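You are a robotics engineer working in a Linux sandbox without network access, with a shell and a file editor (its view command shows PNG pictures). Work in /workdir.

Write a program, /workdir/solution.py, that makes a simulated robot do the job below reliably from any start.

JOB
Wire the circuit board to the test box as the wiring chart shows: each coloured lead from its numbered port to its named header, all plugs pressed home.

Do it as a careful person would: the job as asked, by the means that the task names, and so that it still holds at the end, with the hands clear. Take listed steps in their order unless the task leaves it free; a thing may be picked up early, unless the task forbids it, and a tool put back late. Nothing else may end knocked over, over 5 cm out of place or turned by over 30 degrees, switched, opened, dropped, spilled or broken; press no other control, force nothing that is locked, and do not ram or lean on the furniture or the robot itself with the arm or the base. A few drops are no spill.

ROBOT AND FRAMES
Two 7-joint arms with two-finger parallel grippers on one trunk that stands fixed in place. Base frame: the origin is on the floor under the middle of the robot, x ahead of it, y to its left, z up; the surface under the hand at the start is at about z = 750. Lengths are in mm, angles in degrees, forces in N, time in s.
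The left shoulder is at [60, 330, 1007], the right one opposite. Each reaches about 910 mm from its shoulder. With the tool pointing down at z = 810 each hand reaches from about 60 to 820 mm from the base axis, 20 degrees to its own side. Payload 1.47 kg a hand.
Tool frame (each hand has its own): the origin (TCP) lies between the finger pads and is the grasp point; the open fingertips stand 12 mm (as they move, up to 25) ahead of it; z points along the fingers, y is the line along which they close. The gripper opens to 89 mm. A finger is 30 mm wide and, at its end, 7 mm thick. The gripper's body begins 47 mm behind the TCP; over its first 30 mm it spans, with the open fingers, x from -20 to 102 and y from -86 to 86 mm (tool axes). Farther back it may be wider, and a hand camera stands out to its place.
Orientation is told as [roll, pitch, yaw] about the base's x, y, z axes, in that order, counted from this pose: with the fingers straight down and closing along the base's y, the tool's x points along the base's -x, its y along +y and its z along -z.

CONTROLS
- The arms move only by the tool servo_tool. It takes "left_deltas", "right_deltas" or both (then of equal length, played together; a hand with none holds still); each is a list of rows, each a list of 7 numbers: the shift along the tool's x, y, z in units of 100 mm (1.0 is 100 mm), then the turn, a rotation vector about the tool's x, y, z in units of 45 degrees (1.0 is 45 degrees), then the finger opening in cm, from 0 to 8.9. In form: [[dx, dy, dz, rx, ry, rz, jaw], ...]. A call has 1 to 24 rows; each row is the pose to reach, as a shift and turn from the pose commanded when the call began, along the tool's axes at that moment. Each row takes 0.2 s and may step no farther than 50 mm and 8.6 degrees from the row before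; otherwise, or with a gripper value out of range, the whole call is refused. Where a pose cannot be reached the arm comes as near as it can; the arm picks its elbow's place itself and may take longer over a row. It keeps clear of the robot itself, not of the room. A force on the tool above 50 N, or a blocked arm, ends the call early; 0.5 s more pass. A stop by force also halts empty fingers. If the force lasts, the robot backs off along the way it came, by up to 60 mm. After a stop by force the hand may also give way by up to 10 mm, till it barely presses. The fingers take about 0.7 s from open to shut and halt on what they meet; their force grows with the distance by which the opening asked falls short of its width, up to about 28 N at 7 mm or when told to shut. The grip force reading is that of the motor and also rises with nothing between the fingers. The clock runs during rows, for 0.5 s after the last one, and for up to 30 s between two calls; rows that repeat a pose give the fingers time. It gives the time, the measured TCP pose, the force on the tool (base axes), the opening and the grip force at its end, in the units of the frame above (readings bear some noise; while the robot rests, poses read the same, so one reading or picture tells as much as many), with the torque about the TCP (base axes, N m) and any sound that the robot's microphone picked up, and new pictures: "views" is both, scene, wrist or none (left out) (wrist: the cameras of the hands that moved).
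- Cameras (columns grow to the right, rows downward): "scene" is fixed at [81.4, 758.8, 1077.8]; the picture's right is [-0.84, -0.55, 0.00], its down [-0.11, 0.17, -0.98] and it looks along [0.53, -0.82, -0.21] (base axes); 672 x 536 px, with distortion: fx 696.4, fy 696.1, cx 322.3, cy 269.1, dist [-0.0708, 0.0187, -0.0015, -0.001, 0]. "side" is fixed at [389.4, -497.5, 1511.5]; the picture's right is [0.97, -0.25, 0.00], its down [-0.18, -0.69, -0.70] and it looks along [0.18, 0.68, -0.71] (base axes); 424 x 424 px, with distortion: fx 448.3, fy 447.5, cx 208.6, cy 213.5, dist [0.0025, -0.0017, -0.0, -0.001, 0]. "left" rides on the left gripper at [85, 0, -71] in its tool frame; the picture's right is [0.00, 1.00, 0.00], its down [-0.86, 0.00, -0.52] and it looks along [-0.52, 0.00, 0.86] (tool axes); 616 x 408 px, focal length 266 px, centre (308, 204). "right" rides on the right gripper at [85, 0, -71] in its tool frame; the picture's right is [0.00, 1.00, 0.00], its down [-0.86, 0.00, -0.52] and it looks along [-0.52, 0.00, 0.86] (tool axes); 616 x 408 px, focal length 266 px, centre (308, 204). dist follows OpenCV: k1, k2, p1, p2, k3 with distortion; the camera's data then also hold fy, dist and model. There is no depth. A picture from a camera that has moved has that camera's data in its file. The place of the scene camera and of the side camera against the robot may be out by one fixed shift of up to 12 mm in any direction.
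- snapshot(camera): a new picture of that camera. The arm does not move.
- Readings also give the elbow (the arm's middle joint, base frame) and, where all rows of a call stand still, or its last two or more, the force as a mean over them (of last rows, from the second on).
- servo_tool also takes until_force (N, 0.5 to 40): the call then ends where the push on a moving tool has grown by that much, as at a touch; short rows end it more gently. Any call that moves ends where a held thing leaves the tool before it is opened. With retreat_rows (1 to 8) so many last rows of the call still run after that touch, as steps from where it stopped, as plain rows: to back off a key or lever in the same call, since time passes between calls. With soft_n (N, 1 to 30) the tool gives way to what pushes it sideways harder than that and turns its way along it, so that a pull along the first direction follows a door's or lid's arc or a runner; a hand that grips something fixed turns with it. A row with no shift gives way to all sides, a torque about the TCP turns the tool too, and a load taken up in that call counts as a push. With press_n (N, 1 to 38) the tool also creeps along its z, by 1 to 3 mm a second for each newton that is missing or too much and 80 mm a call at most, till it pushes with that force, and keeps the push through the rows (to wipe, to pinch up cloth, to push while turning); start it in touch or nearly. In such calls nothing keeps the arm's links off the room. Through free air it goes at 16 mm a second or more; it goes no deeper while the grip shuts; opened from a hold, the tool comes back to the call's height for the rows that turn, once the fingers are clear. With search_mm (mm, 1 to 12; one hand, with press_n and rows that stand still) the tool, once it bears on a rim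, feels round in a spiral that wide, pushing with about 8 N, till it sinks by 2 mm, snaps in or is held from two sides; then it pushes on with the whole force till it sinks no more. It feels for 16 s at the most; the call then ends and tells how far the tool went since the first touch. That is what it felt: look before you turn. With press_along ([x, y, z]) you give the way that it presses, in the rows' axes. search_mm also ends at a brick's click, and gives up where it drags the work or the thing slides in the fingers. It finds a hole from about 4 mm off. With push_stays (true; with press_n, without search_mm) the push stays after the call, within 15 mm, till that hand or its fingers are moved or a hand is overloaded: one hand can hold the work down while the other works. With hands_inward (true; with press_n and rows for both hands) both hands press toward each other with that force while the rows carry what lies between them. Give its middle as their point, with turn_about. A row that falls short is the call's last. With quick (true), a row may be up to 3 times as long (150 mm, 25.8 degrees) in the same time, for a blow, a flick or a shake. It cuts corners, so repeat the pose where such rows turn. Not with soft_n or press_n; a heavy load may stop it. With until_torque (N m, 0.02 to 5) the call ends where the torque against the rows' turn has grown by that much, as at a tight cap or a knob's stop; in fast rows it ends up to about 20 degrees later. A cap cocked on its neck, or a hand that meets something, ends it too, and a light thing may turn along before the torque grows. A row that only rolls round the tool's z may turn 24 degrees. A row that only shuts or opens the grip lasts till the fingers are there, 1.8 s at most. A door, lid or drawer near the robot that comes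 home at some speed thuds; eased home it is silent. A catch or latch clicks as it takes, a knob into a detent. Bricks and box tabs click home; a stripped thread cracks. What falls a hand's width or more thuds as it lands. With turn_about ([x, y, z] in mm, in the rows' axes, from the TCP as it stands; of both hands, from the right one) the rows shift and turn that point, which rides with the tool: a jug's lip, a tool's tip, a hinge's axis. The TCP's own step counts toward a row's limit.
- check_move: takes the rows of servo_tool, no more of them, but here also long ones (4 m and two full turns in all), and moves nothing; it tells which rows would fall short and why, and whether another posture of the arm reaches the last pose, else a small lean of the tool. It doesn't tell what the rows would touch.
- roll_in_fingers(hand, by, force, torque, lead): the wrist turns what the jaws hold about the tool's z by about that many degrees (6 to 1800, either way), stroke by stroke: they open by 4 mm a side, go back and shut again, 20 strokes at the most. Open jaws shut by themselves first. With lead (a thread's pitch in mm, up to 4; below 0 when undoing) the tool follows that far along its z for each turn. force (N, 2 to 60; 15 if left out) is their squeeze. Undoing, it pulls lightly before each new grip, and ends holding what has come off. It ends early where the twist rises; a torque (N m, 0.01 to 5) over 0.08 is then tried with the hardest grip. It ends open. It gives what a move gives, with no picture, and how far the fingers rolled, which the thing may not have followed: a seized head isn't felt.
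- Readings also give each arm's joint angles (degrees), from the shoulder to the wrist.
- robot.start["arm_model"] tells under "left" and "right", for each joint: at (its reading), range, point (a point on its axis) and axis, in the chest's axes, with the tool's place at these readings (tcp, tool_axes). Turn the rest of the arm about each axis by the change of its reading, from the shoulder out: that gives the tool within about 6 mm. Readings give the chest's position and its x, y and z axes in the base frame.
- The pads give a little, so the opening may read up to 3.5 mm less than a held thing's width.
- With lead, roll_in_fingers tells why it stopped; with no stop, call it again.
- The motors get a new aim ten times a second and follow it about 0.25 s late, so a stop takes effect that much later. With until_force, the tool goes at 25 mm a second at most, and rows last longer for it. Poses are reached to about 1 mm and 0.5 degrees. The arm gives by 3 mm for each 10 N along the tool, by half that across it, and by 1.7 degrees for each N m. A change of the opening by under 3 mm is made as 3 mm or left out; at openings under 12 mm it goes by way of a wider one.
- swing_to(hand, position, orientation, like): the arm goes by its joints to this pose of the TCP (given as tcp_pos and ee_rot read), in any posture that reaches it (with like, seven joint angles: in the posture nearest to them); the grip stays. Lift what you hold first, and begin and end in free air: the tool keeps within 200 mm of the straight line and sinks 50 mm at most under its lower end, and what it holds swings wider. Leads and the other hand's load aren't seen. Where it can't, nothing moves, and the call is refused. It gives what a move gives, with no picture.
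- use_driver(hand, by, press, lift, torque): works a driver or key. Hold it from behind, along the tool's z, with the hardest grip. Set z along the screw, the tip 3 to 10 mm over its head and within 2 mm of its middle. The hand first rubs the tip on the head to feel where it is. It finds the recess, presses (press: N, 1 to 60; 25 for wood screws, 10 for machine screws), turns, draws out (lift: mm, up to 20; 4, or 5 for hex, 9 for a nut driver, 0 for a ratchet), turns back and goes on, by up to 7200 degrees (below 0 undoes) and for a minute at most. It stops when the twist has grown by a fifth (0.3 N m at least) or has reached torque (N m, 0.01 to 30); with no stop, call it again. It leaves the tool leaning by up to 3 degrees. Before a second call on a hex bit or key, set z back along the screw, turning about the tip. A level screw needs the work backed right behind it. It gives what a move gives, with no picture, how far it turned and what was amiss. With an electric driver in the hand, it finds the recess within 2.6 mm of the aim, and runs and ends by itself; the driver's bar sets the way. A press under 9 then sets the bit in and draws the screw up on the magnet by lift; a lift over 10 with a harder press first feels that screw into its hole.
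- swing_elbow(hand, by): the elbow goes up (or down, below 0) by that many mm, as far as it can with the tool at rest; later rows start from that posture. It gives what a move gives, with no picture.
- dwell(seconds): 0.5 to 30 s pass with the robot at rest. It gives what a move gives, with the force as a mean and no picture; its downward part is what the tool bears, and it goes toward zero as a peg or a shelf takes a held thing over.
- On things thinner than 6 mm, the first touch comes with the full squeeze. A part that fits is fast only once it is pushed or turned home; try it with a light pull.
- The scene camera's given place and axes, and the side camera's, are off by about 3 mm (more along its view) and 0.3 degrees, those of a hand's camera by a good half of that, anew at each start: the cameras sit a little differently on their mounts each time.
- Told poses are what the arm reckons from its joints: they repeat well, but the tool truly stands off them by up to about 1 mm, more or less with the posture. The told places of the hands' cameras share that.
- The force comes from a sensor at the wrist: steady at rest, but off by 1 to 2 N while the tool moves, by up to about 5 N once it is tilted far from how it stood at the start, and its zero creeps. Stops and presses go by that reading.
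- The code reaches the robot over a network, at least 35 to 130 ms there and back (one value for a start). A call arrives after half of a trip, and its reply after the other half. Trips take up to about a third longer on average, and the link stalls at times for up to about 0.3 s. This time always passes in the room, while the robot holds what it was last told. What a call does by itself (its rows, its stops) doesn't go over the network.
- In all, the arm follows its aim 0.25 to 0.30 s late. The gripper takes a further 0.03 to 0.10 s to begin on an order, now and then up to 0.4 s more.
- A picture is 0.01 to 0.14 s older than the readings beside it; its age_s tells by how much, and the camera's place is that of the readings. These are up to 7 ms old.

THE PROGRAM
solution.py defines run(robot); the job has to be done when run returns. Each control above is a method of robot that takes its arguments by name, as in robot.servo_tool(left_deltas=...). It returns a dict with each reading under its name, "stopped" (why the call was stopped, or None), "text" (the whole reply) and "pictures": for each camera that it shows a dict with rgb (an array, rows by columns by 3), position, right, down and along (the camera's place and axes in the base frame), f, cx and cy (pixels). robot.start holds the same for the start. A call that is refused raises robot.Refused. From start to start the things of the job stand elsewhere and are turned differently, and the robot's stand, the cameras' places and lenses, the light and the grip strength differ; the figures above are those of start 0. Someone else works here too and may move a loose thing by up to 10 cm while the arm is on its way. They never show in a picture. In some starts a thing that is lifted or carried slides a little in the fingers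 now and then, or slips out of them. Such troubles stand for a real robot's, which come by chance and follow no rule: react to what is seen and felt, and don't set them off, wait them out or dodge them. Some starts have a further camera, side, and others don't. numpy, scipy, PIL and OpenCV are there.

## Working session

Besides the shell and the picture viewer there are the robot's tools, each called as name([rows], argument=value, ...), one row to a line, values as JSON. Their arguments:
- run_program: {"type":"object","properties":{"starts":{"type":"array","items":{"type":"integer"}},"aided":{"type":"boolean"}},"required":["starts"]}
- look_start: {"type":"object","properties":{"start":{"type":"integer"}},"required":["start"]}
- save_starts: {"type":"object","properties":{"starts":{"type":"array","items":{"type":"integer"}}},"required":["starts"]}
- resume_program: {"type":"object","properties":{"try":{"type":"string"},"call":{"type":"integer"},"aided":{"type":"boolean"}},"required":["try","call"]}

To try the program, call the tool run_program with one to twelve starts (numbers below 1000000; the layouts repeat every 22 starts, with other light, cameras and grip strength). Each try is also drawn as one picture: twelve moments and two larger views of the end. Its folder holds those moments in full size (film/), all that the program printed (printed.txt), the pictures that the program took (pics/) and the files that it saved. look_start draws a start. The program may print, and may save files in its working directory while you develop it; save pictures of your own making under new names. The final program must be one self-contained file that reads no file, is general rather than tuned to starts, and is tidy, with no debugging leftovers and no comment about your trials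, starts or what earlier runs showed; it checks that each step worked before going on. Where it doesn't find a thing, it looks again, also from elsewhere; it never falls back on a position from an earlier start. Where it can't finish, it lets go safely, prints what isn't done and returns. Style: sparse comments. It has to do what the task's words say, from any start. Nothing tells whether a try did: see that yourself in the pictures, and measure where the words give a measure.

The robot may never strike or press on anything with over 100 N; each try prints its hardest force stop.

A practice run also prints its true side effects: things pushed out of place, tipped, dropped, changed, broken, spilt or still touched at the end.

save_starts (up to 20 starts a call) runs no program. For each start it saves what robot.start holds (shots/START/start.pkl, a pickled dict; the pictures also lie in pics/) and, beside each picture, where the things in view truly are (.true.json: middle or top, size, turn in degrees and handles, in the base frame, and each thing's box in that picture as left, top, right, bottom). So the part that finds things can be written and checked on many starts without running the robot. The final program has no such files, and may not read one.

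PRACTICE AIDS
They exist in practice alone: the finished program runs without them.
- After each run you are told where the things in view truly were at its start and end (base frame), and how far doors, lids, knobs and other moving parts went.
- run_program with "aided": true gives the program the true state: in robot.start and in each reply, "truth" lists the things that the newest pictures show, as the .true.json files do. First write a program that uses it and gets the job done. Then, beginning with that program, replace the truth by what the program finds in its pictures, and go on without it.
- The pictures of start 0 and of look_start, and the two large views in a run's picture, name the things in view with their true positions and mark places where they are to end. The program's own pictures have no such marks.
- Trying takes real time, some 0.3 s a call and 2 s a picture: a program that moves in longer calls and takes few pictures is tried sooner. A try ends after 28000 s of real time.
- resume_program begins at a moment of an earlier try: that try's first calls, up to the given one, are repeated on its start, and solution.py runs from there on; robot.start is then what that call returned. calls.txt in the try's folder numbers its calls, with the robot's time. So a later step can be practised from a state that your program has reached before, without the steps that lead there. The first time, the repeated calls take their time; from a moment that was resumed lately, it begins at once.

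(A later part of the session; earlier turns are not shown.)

```bash
cd /workdir; sed -n 1,290p src/f_plan.py
```

```text
TIP, PAD = 24.9, 15.0
HALF_TURN = np.diag([-1.0, -1.0, 1.0])
CORD_LENGTH, CORD_REACH = 340.0, 275.0
PAD_OUTLINE = np.array([[x, 0, z] for x in np.arange(-PAD, PAD + 1, 2) for z in (TIP, TIP - 60)]
                       + [[x, 0, TIP - back] for x in (-PAD, PAD) for back in np.arange(2, 60, 2)])


class Grips:
    """Poses of the shut tool in a plug's frame, with the pad area on the body and the length left free at each end."""

    def __init__(self, colour, pos, axes):
        self.colour, self.pos, self.axes = colour, np.reshape(pos, (-1, 3)), np.reshape(axes, (-1, 3, 3))
        wide = np.abs(self.axes[:, 1, 1]) > 0.707
        self.width = np.where(wide, WIDTH[colour], THICK)
        side, half = np.where(wide[:, None], EX, EY), np.where(wide, THICK, WIDTH[colour])[:, None] / 2
        self.area, self.rear, self.front = np.concatenate(
            [self.contact(*(a[k:k + 300] for a in (self.pos, self.axes, side, half))) for k in range(0, len(self), 300)], 1)

    @staticmethod
    def contact(pos, axes, side, half):
        u, v = (a.ravel() for a in np.meshgrid(np.linspace(-1, 1, 13)[1::2], np.linspace(-1, 1, 23)[1::2]))
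        local = (side[:, None] * (half * u)[..., None] + UP * BODY * v[:, None] - pos[:, None]) @ axes
        covered = ramp((PAD - np.abs(local[..., 0])) / 2 + 0.5) * ramp((TIP - local[..., 2]) / 2 + 0.5)
        outline = carried(PAD_OUTLINE, (pos, axes))
        near = np.abs((outline * side[:, None]).sum(-1)) < half + 8
        return (covered.mean(1) * 4 * half[:, 0] * BODY, np.where(near, outline[..., 2], 99).min(1) + BODY,
                BODY - np.where(near, outline[..., 2], -99).max(1))

    @property
    def pose(self):
        return self.pos, self.axes

    def __len__(self):
        return len(self.pos)

    def __getitem__(self, index):
        part = copy.copy(self)
        index = np.atleast_1d(index)
        for name in ('pos', 'axes', 'width', 'area', 'rear', 'front'):
            setattr(part, name, getattr(self, name)[index])
        return part

    def both_ways(self):
        """Each grip twice, the second time with the camera on the other side."""
        part = self[np.repeat(np.arange(len(self)), 2)]
        part.axes[1::2] = part.axes[1::2] @ HALF_TURN
        return part

    def single(self):
        return self.pos[0], self.axes[0]

    def angle(self):
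        return between(self.axes[:, :, 2], UP)


@functools.cache
def grip_table(colour, axis):
    """All useful grips that close along this axis of a plug, and the number of each one's direction."""
    y = np.eye(3)[axis]
    direction, shift, depth = (a.ravel() for a in np.meshgrid(np.arange(36), np.arange(-24, 25, 2),
                                                              np.arange(-6, 12.1, 1.5)))
    axes = spin(y * np.radians(direction * 10)[:, None]) @ frame(y, UP)
    pos = axes[:, :, 0] * shift[:, None] + axes[:, :, 2] * (depth - TIP)[:, None]
    grips = Grips(colour, pos, axes)
    return grips[grips.area >= 45], direction[grips.area >= 45]


@functools.cache
def finger_cloud(width, opening):
    """The space that the fingertips sweep while they close."""
    ys = np.linspace(width / 2 + 1, opening / 2 + 7, 4)
    end = [[x, y, TIP] for x in np.linspace(-PAD, PAD, 7) for y in ys]
    sides = [[x, y, TIP - back] for x, y in itertools.product((-PAD, 0, PAD), ys[[0, -1]]) for back in (5, 10, 17, 26, 36)]
    backing = [[x, ys[-1] + 6, TIP - back] for x in (-8, 8) for back in (10, 20, 32)]
    points = np.array(end + sides + backing)
    return np.concatenate([points, points * [1, -1, 1]])


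@functools.cache
def hand_cloud(opening):
    points = np.concatenate([skin(box, 16) for box in gripper_boxes(opening)[4:]])
    return points[points[:, 2] > -200]


def finger_cost(terrain, pose, width, opening):
    room = terrain.room(carried(finger_cloud(width, opening), pose), (1, 2, 3))
    return np.where(room[:, 0] < 0.9, np.inf, (room[:, 1:] < 0.9) @ [1.0, 0.5] + ramp(1.8 - room[:, 0]) * 0.4)


def cords_within(cords, pose, opening):
    """How many cord points the hand behind the pads would have to push aside."""
    boxes = gripper_boxes(opening)[4:]
    boxes = np.array([[boxes[:4, 0].min(0), boxes[:4, 1].max(0)], *boxes[4:8]]) + [[-4], [4]]
    local = carried(cords[::2], inverse(pose))[..., None, :]
    return ((local > boxes[:, 0]) & (local < boxes[:, 1])).all(-1).any(-1).sum(-1) * 2


def hand_cost(terrain, cords, pose, opening):
    room = terrain.room(carried(hand_cloud(opening), pose), (4,))[:, 0]
    return np.where(room < 5, np.inf, ramp((20 - room) / 15) + np.sqrt(cords_within(cords, pose, opening)) * 0.15)


def tangle_cost(cords, foreign, plug, pose, width, opening):
    """The cost of cords under the fingers, between pad and plug, or caught between the fingers."""
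    local = carried(cords, inverse(pose))
    x, y, z = np.abs(local[..., 0]), np.abs(local[..., 1]), local[..., 2]
    swept = ramp((PAD + 2.8 - x) / 2) * ramp((TIP + 2.6 - z) / 2.5) * (z > -45)
    under = ramp((y - opening / 2 + 2.2) / 1.5) * ramp((opening / 2 + 9.5 - y) / 2)
    beside = ramp((y - width / 2 + 1.5) / 1.5) * ramp((opening / 2 + 0.5 - y) / 1.5)
    touching = ramp((12 - plug.distance(cords)) / 5)
    return (swept * (under * (0.15 + 0.25 * touching) + beside * (0.1 + 0.9 * touching)
                     + (y < width / 2) * foreign * 0.25)).sum(-1)


def least_of_each(cost, groups):
    order = np.argsort(cost)
    order = order[np.isfinite(cost[order])]
    return order[np.unique(groups[order], return_index=True)[1]]


def trace(cord, start):
    """Per cord point: how far along from start it lies, and the cord's direction there (zero where unclear)."""
    points = np.concatenate([[start], cord])
    gaps = norm(points[:, None] - points)
    before = csgraph.dijkstra(gaps ** 2, indices=0, return_predecessors=True)[1]
    steps = np.zeros_like(gaps)
    steps[before[1:], np.arange(1, len(points))] = gaps[before[1:], np.arange(1, len(points))]
    along = csgraph.dijkstra(steps, indices=0)[1:] * 0.92
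    tangents = np.zeros_like(cord)
    for k, near in enumerate(gaps[1:, 1:] < 10):
        if near.sum() >= 4:
            centred = cord[near] - cord[near].mean(0)
            spread, axes = np.linalg.eigh(centred.T @ centred)
            if spread[2] > 4 * spread[1]:
                tangents[k] = axes[:, 2] * (1 if centred @ axes[:, 2] @ along[near] > 0 else -1)
    return along, tangents


def open_ground():
    """Places on the bench, each with a cost for what rises round it and for nearness to the table's edge."""
    places = lattice([[-75, -290, 0], [150, 290, 0]], 15)[::2]
    around = GROUND.at(places[:, None] + lattice([[-32, -32, 0], [32, 32, 0]], 8)[::2], 3)
    places[:, 2] = GROUND.at(places, 3)
    rough = np.sqrt(np.abs(around - places[:, 2:]).mean(1))
    return places, rough * 1.5 + ramp((-30 - places[:, 0]) / 45) + ramp((places[:, 0] - 90) / 60) + ramp((np.abs(places[:, 1]) - 240) / 50)


OPEN_GROUND = open_ground()
APPROACHES = [(0, 0)] + [(25, yaw) for yaw in range(0, 360, 60)] + [(45, yaw) for yaw in (135, 180, 225)]


@dataclass
class Seat:
    cost: float
    plug: Plug = None


@dataclass
class Pick:
    cost: float
    hand: str
    plug: Plug
    grip: Grips
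    opening: float
    way: str

    @property
    def pose(self):
        return chain(self.plug.pose, self.grip.single())


@dataclass
class Tug:
    cost: float
    hand: str
    plug: Plug
    grip: Grips
    pose: tuple


@dataclass
class Handover:
    cost: float
    grip: Grips
    plug: tuple
    entry: np.ndarray


class Planner:
    """Chooses grips, handovers and sockets for one scene."""
    TAKE_OPENING, CORD_OPENING = 50, 18

    def __init__(self, rig, scene, setbacks):
        self.rig, self.scene, self.setbacks = rig, scene, setbacks
        self.sites, self.ready = {}, {}

    def free_sockets(self, colour):
        taken = [plug.socket for plug in self.scene.lead(colour)]
        return [socket for socket in (PINS[colour], PORTS[colour]) if socket not in taken]

    def partner(self, plug):
        return next((other for other in self.scene.lead(plug.colour) if other is not plug), None)

    def anchor(self, plug):
        """Where the plug's cord leads."""
        other = self.partner(plug)
        return other.along(-BODY - RELIEF) if other else np.array([100.0, 0, 40])

    def is_tied(self, plug):
        other = self.partner(plug)
        return bool(other and other.socket)

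    def site(self, socket, plug):
        """The terrain and cords round a socket once this plug is lifted, and the cost of what lies on it."""
        if self.sites.get(socket, [None])[0] is not plug:
            terrain = self.scene.terrain(socket.mouth, plug)
            cords, colours = self.scene.cords_near(socket.mouth, 220)
            cords = cords[colours != socket.colour]
            target = seated_plug(socket)
            local = (cords - socket.mouth) @ target.axes
            over = (np.abs(local[:, :2]) < body_half(socket.colour)[:2] + 1.5).all(1) & (local[:, 2] < 2)
            cost = min(5, (over * np.where(local[:, 2] > -14, 1.0, 0.15)).sum() * 0.9)
            if terrain.at(carried(skin(plug_boxes(socket.colour)[0], 3), target.pose), 1).max() > socket.mouth[2] + 1:
                cost = np.inf
            self.sites = {s: site for s, site in self.sites.items() if site[0] is plug}
            self.sites[socket] = plug, terrain, cords, cost + 1.5 * socket.is_port
        return self.sites[socket][1:]

    def seat_cost(self, hand, plug, grips, target, hang):
        """Per grip, the cost of bringing the plug to the target; hang is where the cord leaves the hand (tool axes)."""
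        terrain, cords, cost = self.site(target.socket, plug)
        cost = cost + ramp((125 - grips.area) / 45) ** 2 * 3 + (grips.angle() / 30) ** 2
        cost[(grips.area < 70) | (grips.angle() > 62)] = np.inf
        p, R = chain(target.pose, grips.pose)
        for width in np.unique(grips.width):
            ok = np.isfinite(cost) & (grips.width == width)
            if ok.any():
                cost[ok] += finger_cost(terrain, (p[ok], R[ok]), width, width + 7)
                cost[ok] += hand_cost(terrain, cords, (p[ok], R[ok]), width + 7)
        ok = np.isfinite(cost)
        if ok.any():
            cost[ok] += np.maximum(*(self.rig.reach_cost(hand, p[ok] + UP * lift, R[ok]) for lift in (0, 70)))
        onward = (self.anchor(plug) - target.pos) * [1, 1, 0]
        taut = 0.4 + self.is_tied(plug) * ramp((norm(onward) - 170) / 60)
        return cost + taut * (1 - (R @ np.broadcast_to(hang, p.shape)[..., None])[..., 0] @ unit(onward))

    def seats(self, hand, plug, grips, hang):
        """The best way to seat the plug from each grip."""
        best = [Seat(np.inf) for _ in range(len(grips))]
        for socket, side in itertools.product(self.free_sockets(plug.colour), (1, -1)):
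            target = seated_plug(socket, side)
            cost = self.seat_cost(hand, plug, grips, target, hang)
            best = [Seat(c, target) if c < seat.cost else seat for c, seat in zip(cost, best)]
        return best

    def hang(self, plug, R):
        """The side on which the cord will leave a hand that takes the plug where it lies."""
        cord = self.scene.cords[plug.colour] - plug.along(-BODY - RELIEF)
        return unit(cord[norm(cord) < 55].sum(0) @ R * [1, 1, 0]) * EX

    def readiness(self, hand, plug):
        """The cost of seating this plug from the best grip that a handover can give."""
        axes = spin(EY * np.radians(np.arange(-30, 31, 10))[:, None])
        grips = Grips(plug.colour, -axes[:, :, 2] * TIP, axes)
        return min(seat.cost for seat in self.seats(hand, plug, grips, -EX))

    def grasps(self, plug):
        """Per direction and kind, the grip that takes the plug best where it lies; with openings and costs."""
        terrain = self.scene.terrain(plug.pos, plug)
        cords, colours = self.scene.cords_near(plug.pos, 60)
        found = []
        for axis in (0, 1):
            grips, direction = grip_table(plug.colour, axis)
            p, R = chain(plug.pose, grips.pose)
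            ends = carried(np.array([[x, y * grips.width[0] / 2, TIP] for x in (-PAD, 0, PAD) for y in (-1.5, 1.5)]), (p, R))
            ok = (between(R[:, :, 2], -UP) < 56) & (terrain.room(ends, (0,))[:, 0] > 0.9)
            if not ok.any():
                continue
            grips, direction, pose = grips[ok], direction[ok], (p[ok], R[ok])
            width = grips.width[0]
            openings = width + np.array([5, 8, 13])
            costs = np.array([finger_cost(terrain, pose, width, opening) + tight
                              + tangle_cost(cords, colours != plug.colour, plug, pose, width, opening)
                              for opening, tight in zip(openings, (1.2, 0.3, 0))])
            cost = costs.min(0) + (between(pose[1][:, :, 2], -UP) / 35) ** 2 + ramp((105 - grips.area) / 60) ** 2 * 2.5
            kinds = (ramp((125 - grips.area) / 45) ** 2 * 3 + ramp(7 - grips.front), spare_cost(grips.rear),
                     spare_cost(grips.front + 2))
            chosen = np.unique(np.concatenate([least_of_each(cost + kind, direction) for kind in kinds]))
            found += [(grips[k], openings[costs[:, k].argmin()], cost[k]) for k in chosen]
        if not found:
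```

```bash
cd /workdir; sed -n 290,540p src/f_plan.py; cat spy.py; cat x3.py
```

```text
        if not found:
            return None
        grips = Grips(plug.colour, [grip.pos for grip, _, _ in found], [grip.axes for grip, _, _ in found]).both_ways()
        openings, cost = np.repeat([row[1:] for row in found], 2, 0).T
        p, R = chain(plug.pose, grips.pose)
        cords = self.scene.cords_near(plug.pos, 220)[0]
        for opening in np.unique(openings):
            ok = openings == opening
            cost[ok] += hand_cost(terrain, cords, (p[ok], R[ok]), opening)
        ok = np.isfinite(cost)
        return (grips[ok], openings[ok], cost[ok]) if ok.any() else None

    def ways(self, hand, plug, grips, hang):
        """Per way of going on from these grips, its costs."""
        for h in HANDS:
            if (h, plug) not in self.ready:
                self.ready[h, plug] = self.readiness(h, plug)
        return {'direct': np.array([seat.cost for seat in self.seats(hand, plug, grips, hang)]),
                'pass': self.ready[OTHER[hand], plug] + 1.2 + spare_cost(grips.rear)
                + 1.5 * (grips.axes[:, 2, 0] < -0.3) + (grips.width == THICK),
                'pass twice': self.ready[hand, plug] + 4.5 + spare_cost(grips.front + 2),
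                'shift': np.full(len(grips), 11.0)}

    def reach_cost(self, hand, p, R):
        return np.maximum(*(self.rig.reach_cost(hand, p - R[:, :, 2] * back, R) for back in (0, 70)))

    def picks(self, plug):
        """Ways to pick this plug, each with the cost of getting it seated."""
        found = self.grasps(plug)
        if not found:
            return []
        grips, openings, cost = found
        p, R = chain(plug.pose, grips.pose)
        cost = cost + ramp((plug.doubt - 0.75) * 5) * 2 + ramp((0.7 - plug.fit) * 4) * 2
        cost += self.setbacks.cost(plug, p, R)
        picks = []
        for hand in HANDS:
            reach = self.reach_cost(hand, p, R)
            for way, onward in self.ways(hand, plug, grips, self.hang(plug, R)).items():
                total = cost + reach + onward
                k = total.argmin()
                if np.isfinite(total[k]):
                    picks.append(Pick(total[k], hand, plug, grips[k], openings[k], way))
        return sorted(picks, key=lambda pick: pick.cost)

    def tugs(self, colour, plug):
        """Ways to draw a plug that is out of reach, or out of sight (None), into the open by its cord."""
        cord = self.scene.cords[colour]
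        if len(cord) < 5:
            return []
        known = plug or next(iter(self.scene.lead(colour)), None)
        start = known.along(-BODY - RELIEF) if known else cord[norm(cord - cord.mean(0)).argmax()]
        along, tangents = trace(cord, start)
        left, tangents = (along, -tangents) if plug else (np.maximum(CORD_LENGTH - along, 30), tangents)
        own = np.where((norm(tangents) > 0) & (along > 12), np.abs(left - 30) / 35, np.inf)
        rows = []
        for k, (tilt, yaw), depth in itertools.product(np.argsort(own)[:40], APPROACHES, (0.4, 4, 9)):
            z = turn(UP, yaw) @ turn(EY, tilt) @ -UP
            if np.isfinite(own[k]) and abs(z @ tangents[k]) < 0.8:
                R = frame(np.cross(z, tangents[k]), z)
                rows += [(k, cord[k] + z * (depth - TIP), R @ flip, own[k] + (tilt / 35) ** 2)
                         for flip in (np.eye(3), HALF_TURN)]
        if not rows:
            return []
        spots, p, R, cost = (np.array(column) for column in zip(*rows))
        terrain = Terrain(self.scene.plugs, p.mean(0), 330)
        cords, colours = self.scene.cords_near(p.mean(0), 300)
        cost += finger_cost(terrain, (p, R), 2 * CORD, self.CORD_OPENING)
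        order = np.argsort(cost)[:min(240, np.isfinite(cost).sum())]
        if not len(order):
            return []
        spots, p, R, cost = spots[order], p[order], R[order], cost[order]
        local = carried(cords, inverse((p, R)))
        inside = ramp((TIP + 1 - local[..., 2]) / 4) * (np.abs(local[..., 0]) < PAD) * (local[..., 2] > -40)
        held = (inside * (np.abs(local[..., 1]) < 5) * (colours == colour)).sum(1)
        caught = (inside * (np.abs(local[..., 1]) < self.CORD_OPENING / 2 + 8) * (colours != colour)).sum(1)
        cost += 3 * ramp(1 - held / 5) + np.minimum(caught, 6) * 0.7 + hand_cost(terrain, cords, (p, R), self.CORD_OPENING)
        target = plug or Plug(colour, cord[along.argmax()], np.eye(3))
        cost += self.setbacks.cost(target, p, R) + (9.0 if plug else 14.0)
        picks = []
        for hand in HANDS:
            total = cost + self.reach_cost(hand, p, R)
            k = total.argmin()
            if np.isfinite(total[k]):
                tangent = tangents[spots[k]]
                end = cord[spots[k]] + tangent * (min(left[spots[k]], 70) + BODY + RELIEF), frame(R[k][:, 1], tangent)
                picks.append(Tug(total[k], hand, target, Grips(colour, *chain(inverse(end), (p[k], R[k]))), (p[k], R[k])))
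        return picks

    def best(self):
        """The most promising next step, or None."""
        options = []
        for colour in range(6):
            lead = self.scene.lead(colour)
            for plug in lead:
                if not plug.socket:
                    picks = self.picks(plug)
                    options += picks if picks and picks[0].cost < 10 else picks + self.tugs(colour, plug)
            if len(lead) < 2:
                options += self.tugs(colour, None)
        self.options = options  # dev
        return min(options, key=self.urgency, default=None)

    def urgency(self, option):
        """Its cost, less for a plug that lies where finished leads will arch over it."""
        shut_in = ramp((170 - abs(option.plug.pos[1])) / 60) * self.is_tied(option.plug)
        return option.cost + (3.0 if self.is_tied(option.plug) else 0.0) - shut_in * min(3.0, option.cost * 0.35)

    def laying(self, hand, plug, grip):
        """The tool pose that lays a held plug on free ground, its nose away from its cord's other end."""
        anchor, here = self.anchor(plug), self.rig.pose(hand)
        places, cost = OPEN_GROUND
        others = [cord for c, cord in enumerate(self.scene.cords) if c != plug.colour]
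        others += [other.solid()[::150] for other in self.scene.plugs if other is not plug]
        crowd = cKDTree(np.concatenate(others)[:, :2]).query_ball_point(places[:, :2], 45, return_length=True)
        stretch = norm(places - anchor)
        cost = (cost + np.sqrt(crowd) * 0.7 + norm(places - here[0]) / 200 + ramp((60 - norm(places - plug.pos)) / 20) * 3
                + np.maximum(stretch - 235, 0) / (10 if self.is_tied(plug) else 60) + np.maximum(170 - stretch, 0) / 60)
        R = np.array([tool_pose(yaw) @ turn(EY, pitch) for yaw in range(0, 360, 20) for pitch in (-40, -20, 0, 20, 40)])
        offset, axes = chain((np.zeros(3), R), inverse(grip.single()))
        lowest = np.concatenate([carried(np.concatenate([corners(box) for box in plug_boxes(plug.colour)]), (offset, axes)),
                                 carried(finger_cloud(grip.width[0], grip.width[0] + 14), (np.zeros(3), R))], 1)[..., 2].min(1)
        turn_cost = (axes[:, 2, 2] ** 2 * 2 + (between(R[:, :, 2], -UP) / 50) ** 2 + norm(rotvec(R @ here[1].T)) * 0.4)
        best, least = None, np.inf
        for k in np.argsort(cost)[:200:4]:
            if cost[k] < least:
                p = places[k] - offset * [1, 1, 0]
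                p[:, 2] = np.maximum(places[k, 2], GROUND.at(p, 4)) + 4 - lowest
                total = cost[k] + turn_cost + 1 - axes[:, :2, 2] @ unit((places[k] - anchor)[:2])
                total += hand_cost(GROUND, np.zeros((0, 3)), (p, R), 40) + self.rig.reach_cost(hand, p, R)
                if total.min() < least:
                    best, least = (p[total.argmin()], R[total.argmin()]), total.min()
        return best

    def takes(self, held, to_seat):
        """Grips that the other hand can take beside the one held, each with an offset to come in from and a cost."""
        giver = [carried(cloud, held.single()) for cloud in
                 (np.concatenate([skin(box, 3) for box in gripper_boxes(held.width[0])[:2]]), hand_cloud(held.width[0]))]
        pads = giver[0][norm(giver[0]) < 42]
        found = []
        for axis in (0, 1):
            grips, direction = grip_table(held.colour, axis)
            wanted = grips.angle() < 42 if to_seat else (grips.angle() > 85) & (grips.rear > 11)
            ok = wanted & (between(grips.axes[:, :, 2], held.axes[0, :, 2]) > 55) & (grips.area > 60)
            ok &= np.abs((grips.pos * grips.axes[:, :, 0]).sum(1)) < (9 if to_seat else 25)
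            grips, direction = grips[ok], direction[ok]
            if not len(grips):
                continue
            swept = np.array([[[-PAD, grips.width[0] / 2, -40], [PAD, self.TAKE_OPENING / 2 + 7, TIP]]])
            gap = np.full(len(grips), np.inf)
            for some in np.array_split(pads, 12):
                local = carried(some, inverse(grips.pose))
                local[..., 1] = np.abs(local[..., 1])
                gap = np.minimum(gap, box_distance(local, swept)[..., 0].min(1))
            tight = np.where(gap < 1.5, np.inf, ramp(2.6 - gap))
            cost = tight - grips.area / 60
            cost += np.abs((grips.pos * grips.axes[:, :, 0]).sum(1)) / 30 if to_seat else spare_cost(grips.rear)
            for k in least_of_each(cost, direction):
                for grip in (grips[k].both_ways()[way] for way in (0, 1)):
                    entries = [entry for entry in ([30, 0, -3], [-30, 0, -3], [0, 0, -30])
                               if self.passes(giver, grip.single(), np.array(entry))]
                    found += [(grip, np.array(entry, float), tight[k]) for entry in entries]
        return found

    def passes(self, giver, pose, entry):
        boxes = gripper_boxes(self.TAKE_OPENING)
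        for offset in (entry * 0, entry * 0.3, entry * 0.6, entry, entry - UP * 35):
            back = inverse(shifted(pose, offset))
            if box_distance(carried(giver[0][::3], back), boxes[:2]).min() < 0.5:
                return False
            if box_distance(carried(giver[1], back), boxes).min() < 8:
                return False
        return True

    def handover(self, hand, plug, held, to_seat):
        """Where and how the other hand takes the plug over."""
        taker = OTHER[hand]
        takes = self.takes(held, to_seat)
        if not takes:
            return None
        grips, entries, cost = zip(*takes)
        grips, entries = Grips(plug.colour, [grip.pos for grip in grips], [grip.axes for grip in grips]), np.array(entries)
        cost = np.array(cost) + (entries[:, 0] == 0) * 1.5 + (entries[:, 0] < 0) * 0.8
        goal = self.rig.pose(hand)[0]
        if to_seat:
            seats = self.seats(taker, plug, grips, -EX * np.sign(entries[:, :1]))
            cost += [seat.cost for seat in seats]
            goal = (seats[cost.argmin()].plug or plug).pos
        else:
            cost += ramp((105 - grips.area) / 60) ** 2 * 2.5 + spare_cost(grips.rear)
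        options = [self.meeting(hand, plug, held, grips[k], entries[k], goal, cost[k])
                   for k in np.argsort(cost)[:4] if cost[k] < cost.min() + 3]
        return min(filter(None, options), key=lambda option: option.cost, default=None)

    def meeting(self, hand, plug, held, grip, entry, goal, cost):
        """The plug's pose in the air that suits both arms and lets the cord hang clear of the taking fingers."""
        anchor, here = self.anchor(plug), self.rig.pose(hand)[0]
        places = lattice([[-100, -250, 150], [150, 250, 250]], 50)
        cords = np.concatenate([np.zeros((1, 3))] + [c for k, c in enumerate(self.scene.cords) if k != plug.colour])
        crowd = cKDTree(cords).query_ball_point(places, 75, return_length=True)
        fixed = self.is_tied(plug)
        stretch = norm(places - anchor)
        place_cost = ((norm(places - here) + norm(places - goal)) / 300 + np.sqrt(crowd) * 0.3
                      + np.maximum(stretch - 200, 0) / (20 if fixed else 80) + ramp(-places[:, 0] / 100) * 0.6)
        place_cost[(stretch > 265) & fixed] = np.inf
        across = unit(grip.axes[0, :, 2] - held.axes[0, :, 2]) * SIDE[hand]
        local = frame(np.cross(across, held.axes[0, :, 2] + held.axes[0, :, 0] * 0.01), across)
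        heading = -math.degrees(self.rig.calibration.state[15])
        turns = np.array([turn(UP, heading + yaw) @ turn(EX, tilt) @ turn(EY, roll) @ frame(EX, EY) @ local.T
                          for yaw in range(-75, 76, 15) for tilt in (-20, 0, 20) for roll in range(0, 360, 30)])
        tools = {hand: turns @ held.axes[0], OTHER[hand]: turns @ grip.axes[0]}
        tilts = np.array([between(R[:, :, 2], -UP) for R in tools.values()])
        turn_cost = np.where(tilts.max(0) > 100, np.inf, ((tilts / 60) ** 2).sum(0))
        turn_cost += ((turns @ across) @ self.rig.calibration.axes()[0]) ** 2
        turn_cost += norm(rotvec(tools[hand] @ self.rig.pose(hand)[1].T)) * 0.15
        best = None
        for count, k in enumerate(np.argsort(place_cost)[:120]):
            if not np.isfinite(place_cost[k]) or (best and (count > 12 or cost + place_cost[k] + 1 > best.cost)):
                break
            hang = (0.7 * unit(anchor - places[k]) - UP) @ tools[OTHER[hand]]
            total = cost + place_cost[k] + turn_cost + 1.5 * (1 + unit(hang[:, :2]) @ unit(entry[:2]))
            some = np.argsort(total)[:40]
            total = total[some]
            for h, g in ((hand, held), (OTHER[hand], grip)):
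                pose = chain((places[k], turns[some]), g.single())
                total += self.rig.reach_cost(h, *pose)
                total += np.where(GROUND.room(carried(hand_cloud(30), pose), (4,))[:, 0] < 40, np.inf, 0)
            if total.min() < (best.cost if best else np.inf):
                best = Handover(total.min(), grip, (places[k], turns[some[total.argmin()]]), entry)
        return best


def spare_cost(length):
    """The cost of leaving only this much of the body to the other hand."""
    return np.where(length < 10, np.inf, np.maximum(13.5 - length, 0) ** 2 * 0.25)


class Setbacks:
    """Picks that came to nothing, so that others are preferred."""

    def __init__(self):
        self.picks = []

    def cost(self, plug, p, R):
        cost = np.zeros(len(p))
        for pick in self.picks:
            if pick.plug.colour == plug.colour:
                same = norm(pick.plug.pos - plug.pos) < 12
                alike = (norm(p - pick.pose[0]) < 9) & (np.abs(R[:, :, 1] @ pick.pose[1][:, 1]) > 0.9)
                cost += 0.5 + same * (1.5 + 2.5 * alike)
        return cost
import pickle, time, traceback
np.set_printoptions(precision=1, suppress=True, linewidth=220)
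_run = run
SPY = {'n': 0, 't': 0}
def log(*a):
    a = ['STOP ' + x.split(': ', 1)[-1][:32] if isinstance(x, str) and x.startswith('stopped') else x for x in a]
    a = [round(float(x), 2) if isinstance(x, (float, np.floating)) else x for x in a]
    print(f"[{SPY['n']} t={SPY['t']:.0f} r={time.time() - SPY['t0']:.0f} c={time.process_time():.0f}]", *a, file=SPY['log'], flush=True)
def describe(k):
    if k is None: return None
    if isinstance(k, Tug): return f"{k.cost:.1f} {k.hand[0]} TUG {COLOURS[k.plug.colour]} {k.plug.pos} fit{k.plug.fit:.1f} at {shifted(k.pose, UP * TIP)[0]} tilt{between(k.pose[1][:,2],-UP):.0f}"
    g=k.grip;return f"{k.cost:.1f} {k.hand[0]} {COLOURS[k.plug.colour]} {k.plug.pos} {k.way} w{g.width[0]:.0f} o{k.opening:.0f} a{g.area[0]:.0f} r{g.rear[0]:.0f} f{g.front[0]:.0f} ang{g.angle()[0]:.0f} tilt{between(k.pose[1][:,2],-UP):.0f}"
def keep(tag, obj):
    def strip(o):
        if isinstance(o, View):
            return {k: v for k, v in o.__dict__.items() if k in ('hand', 'f', 'centre', 'pos', 'axes', 'grippers', 'limbs', 'file', 'told_pos', 'told_axes', 'reading')}
        if isinstance(o, Socket): return o.name
        if isinstance(o, (list, tuple)): return [strip(x) for x in o]
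        if isinstance(o, dict): return {strip(k): strip(v) for k, v in o.items()}
        if hasattr(o, '__dataclass_fields__'): return {k: strip(v) for k, v in o.__dict__.items()}
        return o
    with open('keep.pkl', 'ab') as f: pickle.dump((tag, SPY['n'], strip(obj)), f)
_vinit = View.__init__
def _vi(self, picture, hand, reading):
    _vinit(self, picture, hand, reading); self.file = picture.get('file', '000_' + hand)
View.__init__ = _vi
class Spy:
    def __init__(self, robot):
        self._r = robot; self.start = robot.start; self.Refused = robot.Refused
    def __getattr__(self, name):
        f = getattr(self._r, name)
        def call(**kw):
            SPY['n'] += 1
            r = f(**kw)
            SPY['t'] = r.get('t', SPY['t'])
            for l in r.get('text', '').splitlines():
                if l.startswith('heard') and l != 'heard: snap': log('   ', l.upper())
            for c, p in (r.get('pictures') or {}).items(): p['file'] = f"{SPY['n']:03d}_{c}"
            with open('calls.pkl', 'ab') as o:
                pickle.dump((SPY['n'], name, kw, {**r, 'pictures': {c: {k: v for k, v in p.items() if k != 'rgb'} for c, p in (r.get('pictures') or {}).items()}}), o)
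            return r
        return call
def _perform(self, step, _p=Job.perform):
    try: _p(self, step)
    except Exception:
        log(traceback.format_exc()); self.recover(); self.setbacks.picks.append(step)
Job.perform = _perform
def run(robot):
    SPY['log'] = open('log.txt', 'w'); SPY['t0'] = time.time()
    with open('calls.pkl', 'wb') as o: pickle.dump((0, 'start', {}, {**robot.start, 'pictures': {c: {k: v for k, v in p.items() if k != 'rgb'} for c, p in robot.start['pictures'].items()}}), o)
    try:
        _run(Spy(robot))
    except Exception:
        log(traceback.format_exc()); print(traceback.format_exc()[-300:])
    import resource
    log('end', resource.getrusage(resource.RUSAGE_SELF).ru_maxrss // 1024, 'MB')
MAX_STEPS=4
def _best(self,_b=Planner.best,n=[0]):
    n[0]+=1;b=_b(self)
    if n[0]==1:
        T=[o for o in self.options if isinstance(o,Tug)]
        if T: return min(T,key=lambda o:o.cost)
    return b
Planner.best=_best
def _site(self,socket,plug,_s=Planner.site):
    t,c,k=_s(self,socket,plug);return t,c,k-1.5*socket.is_port+2.5*(not socket.is_port)
Planner.site=_site
```

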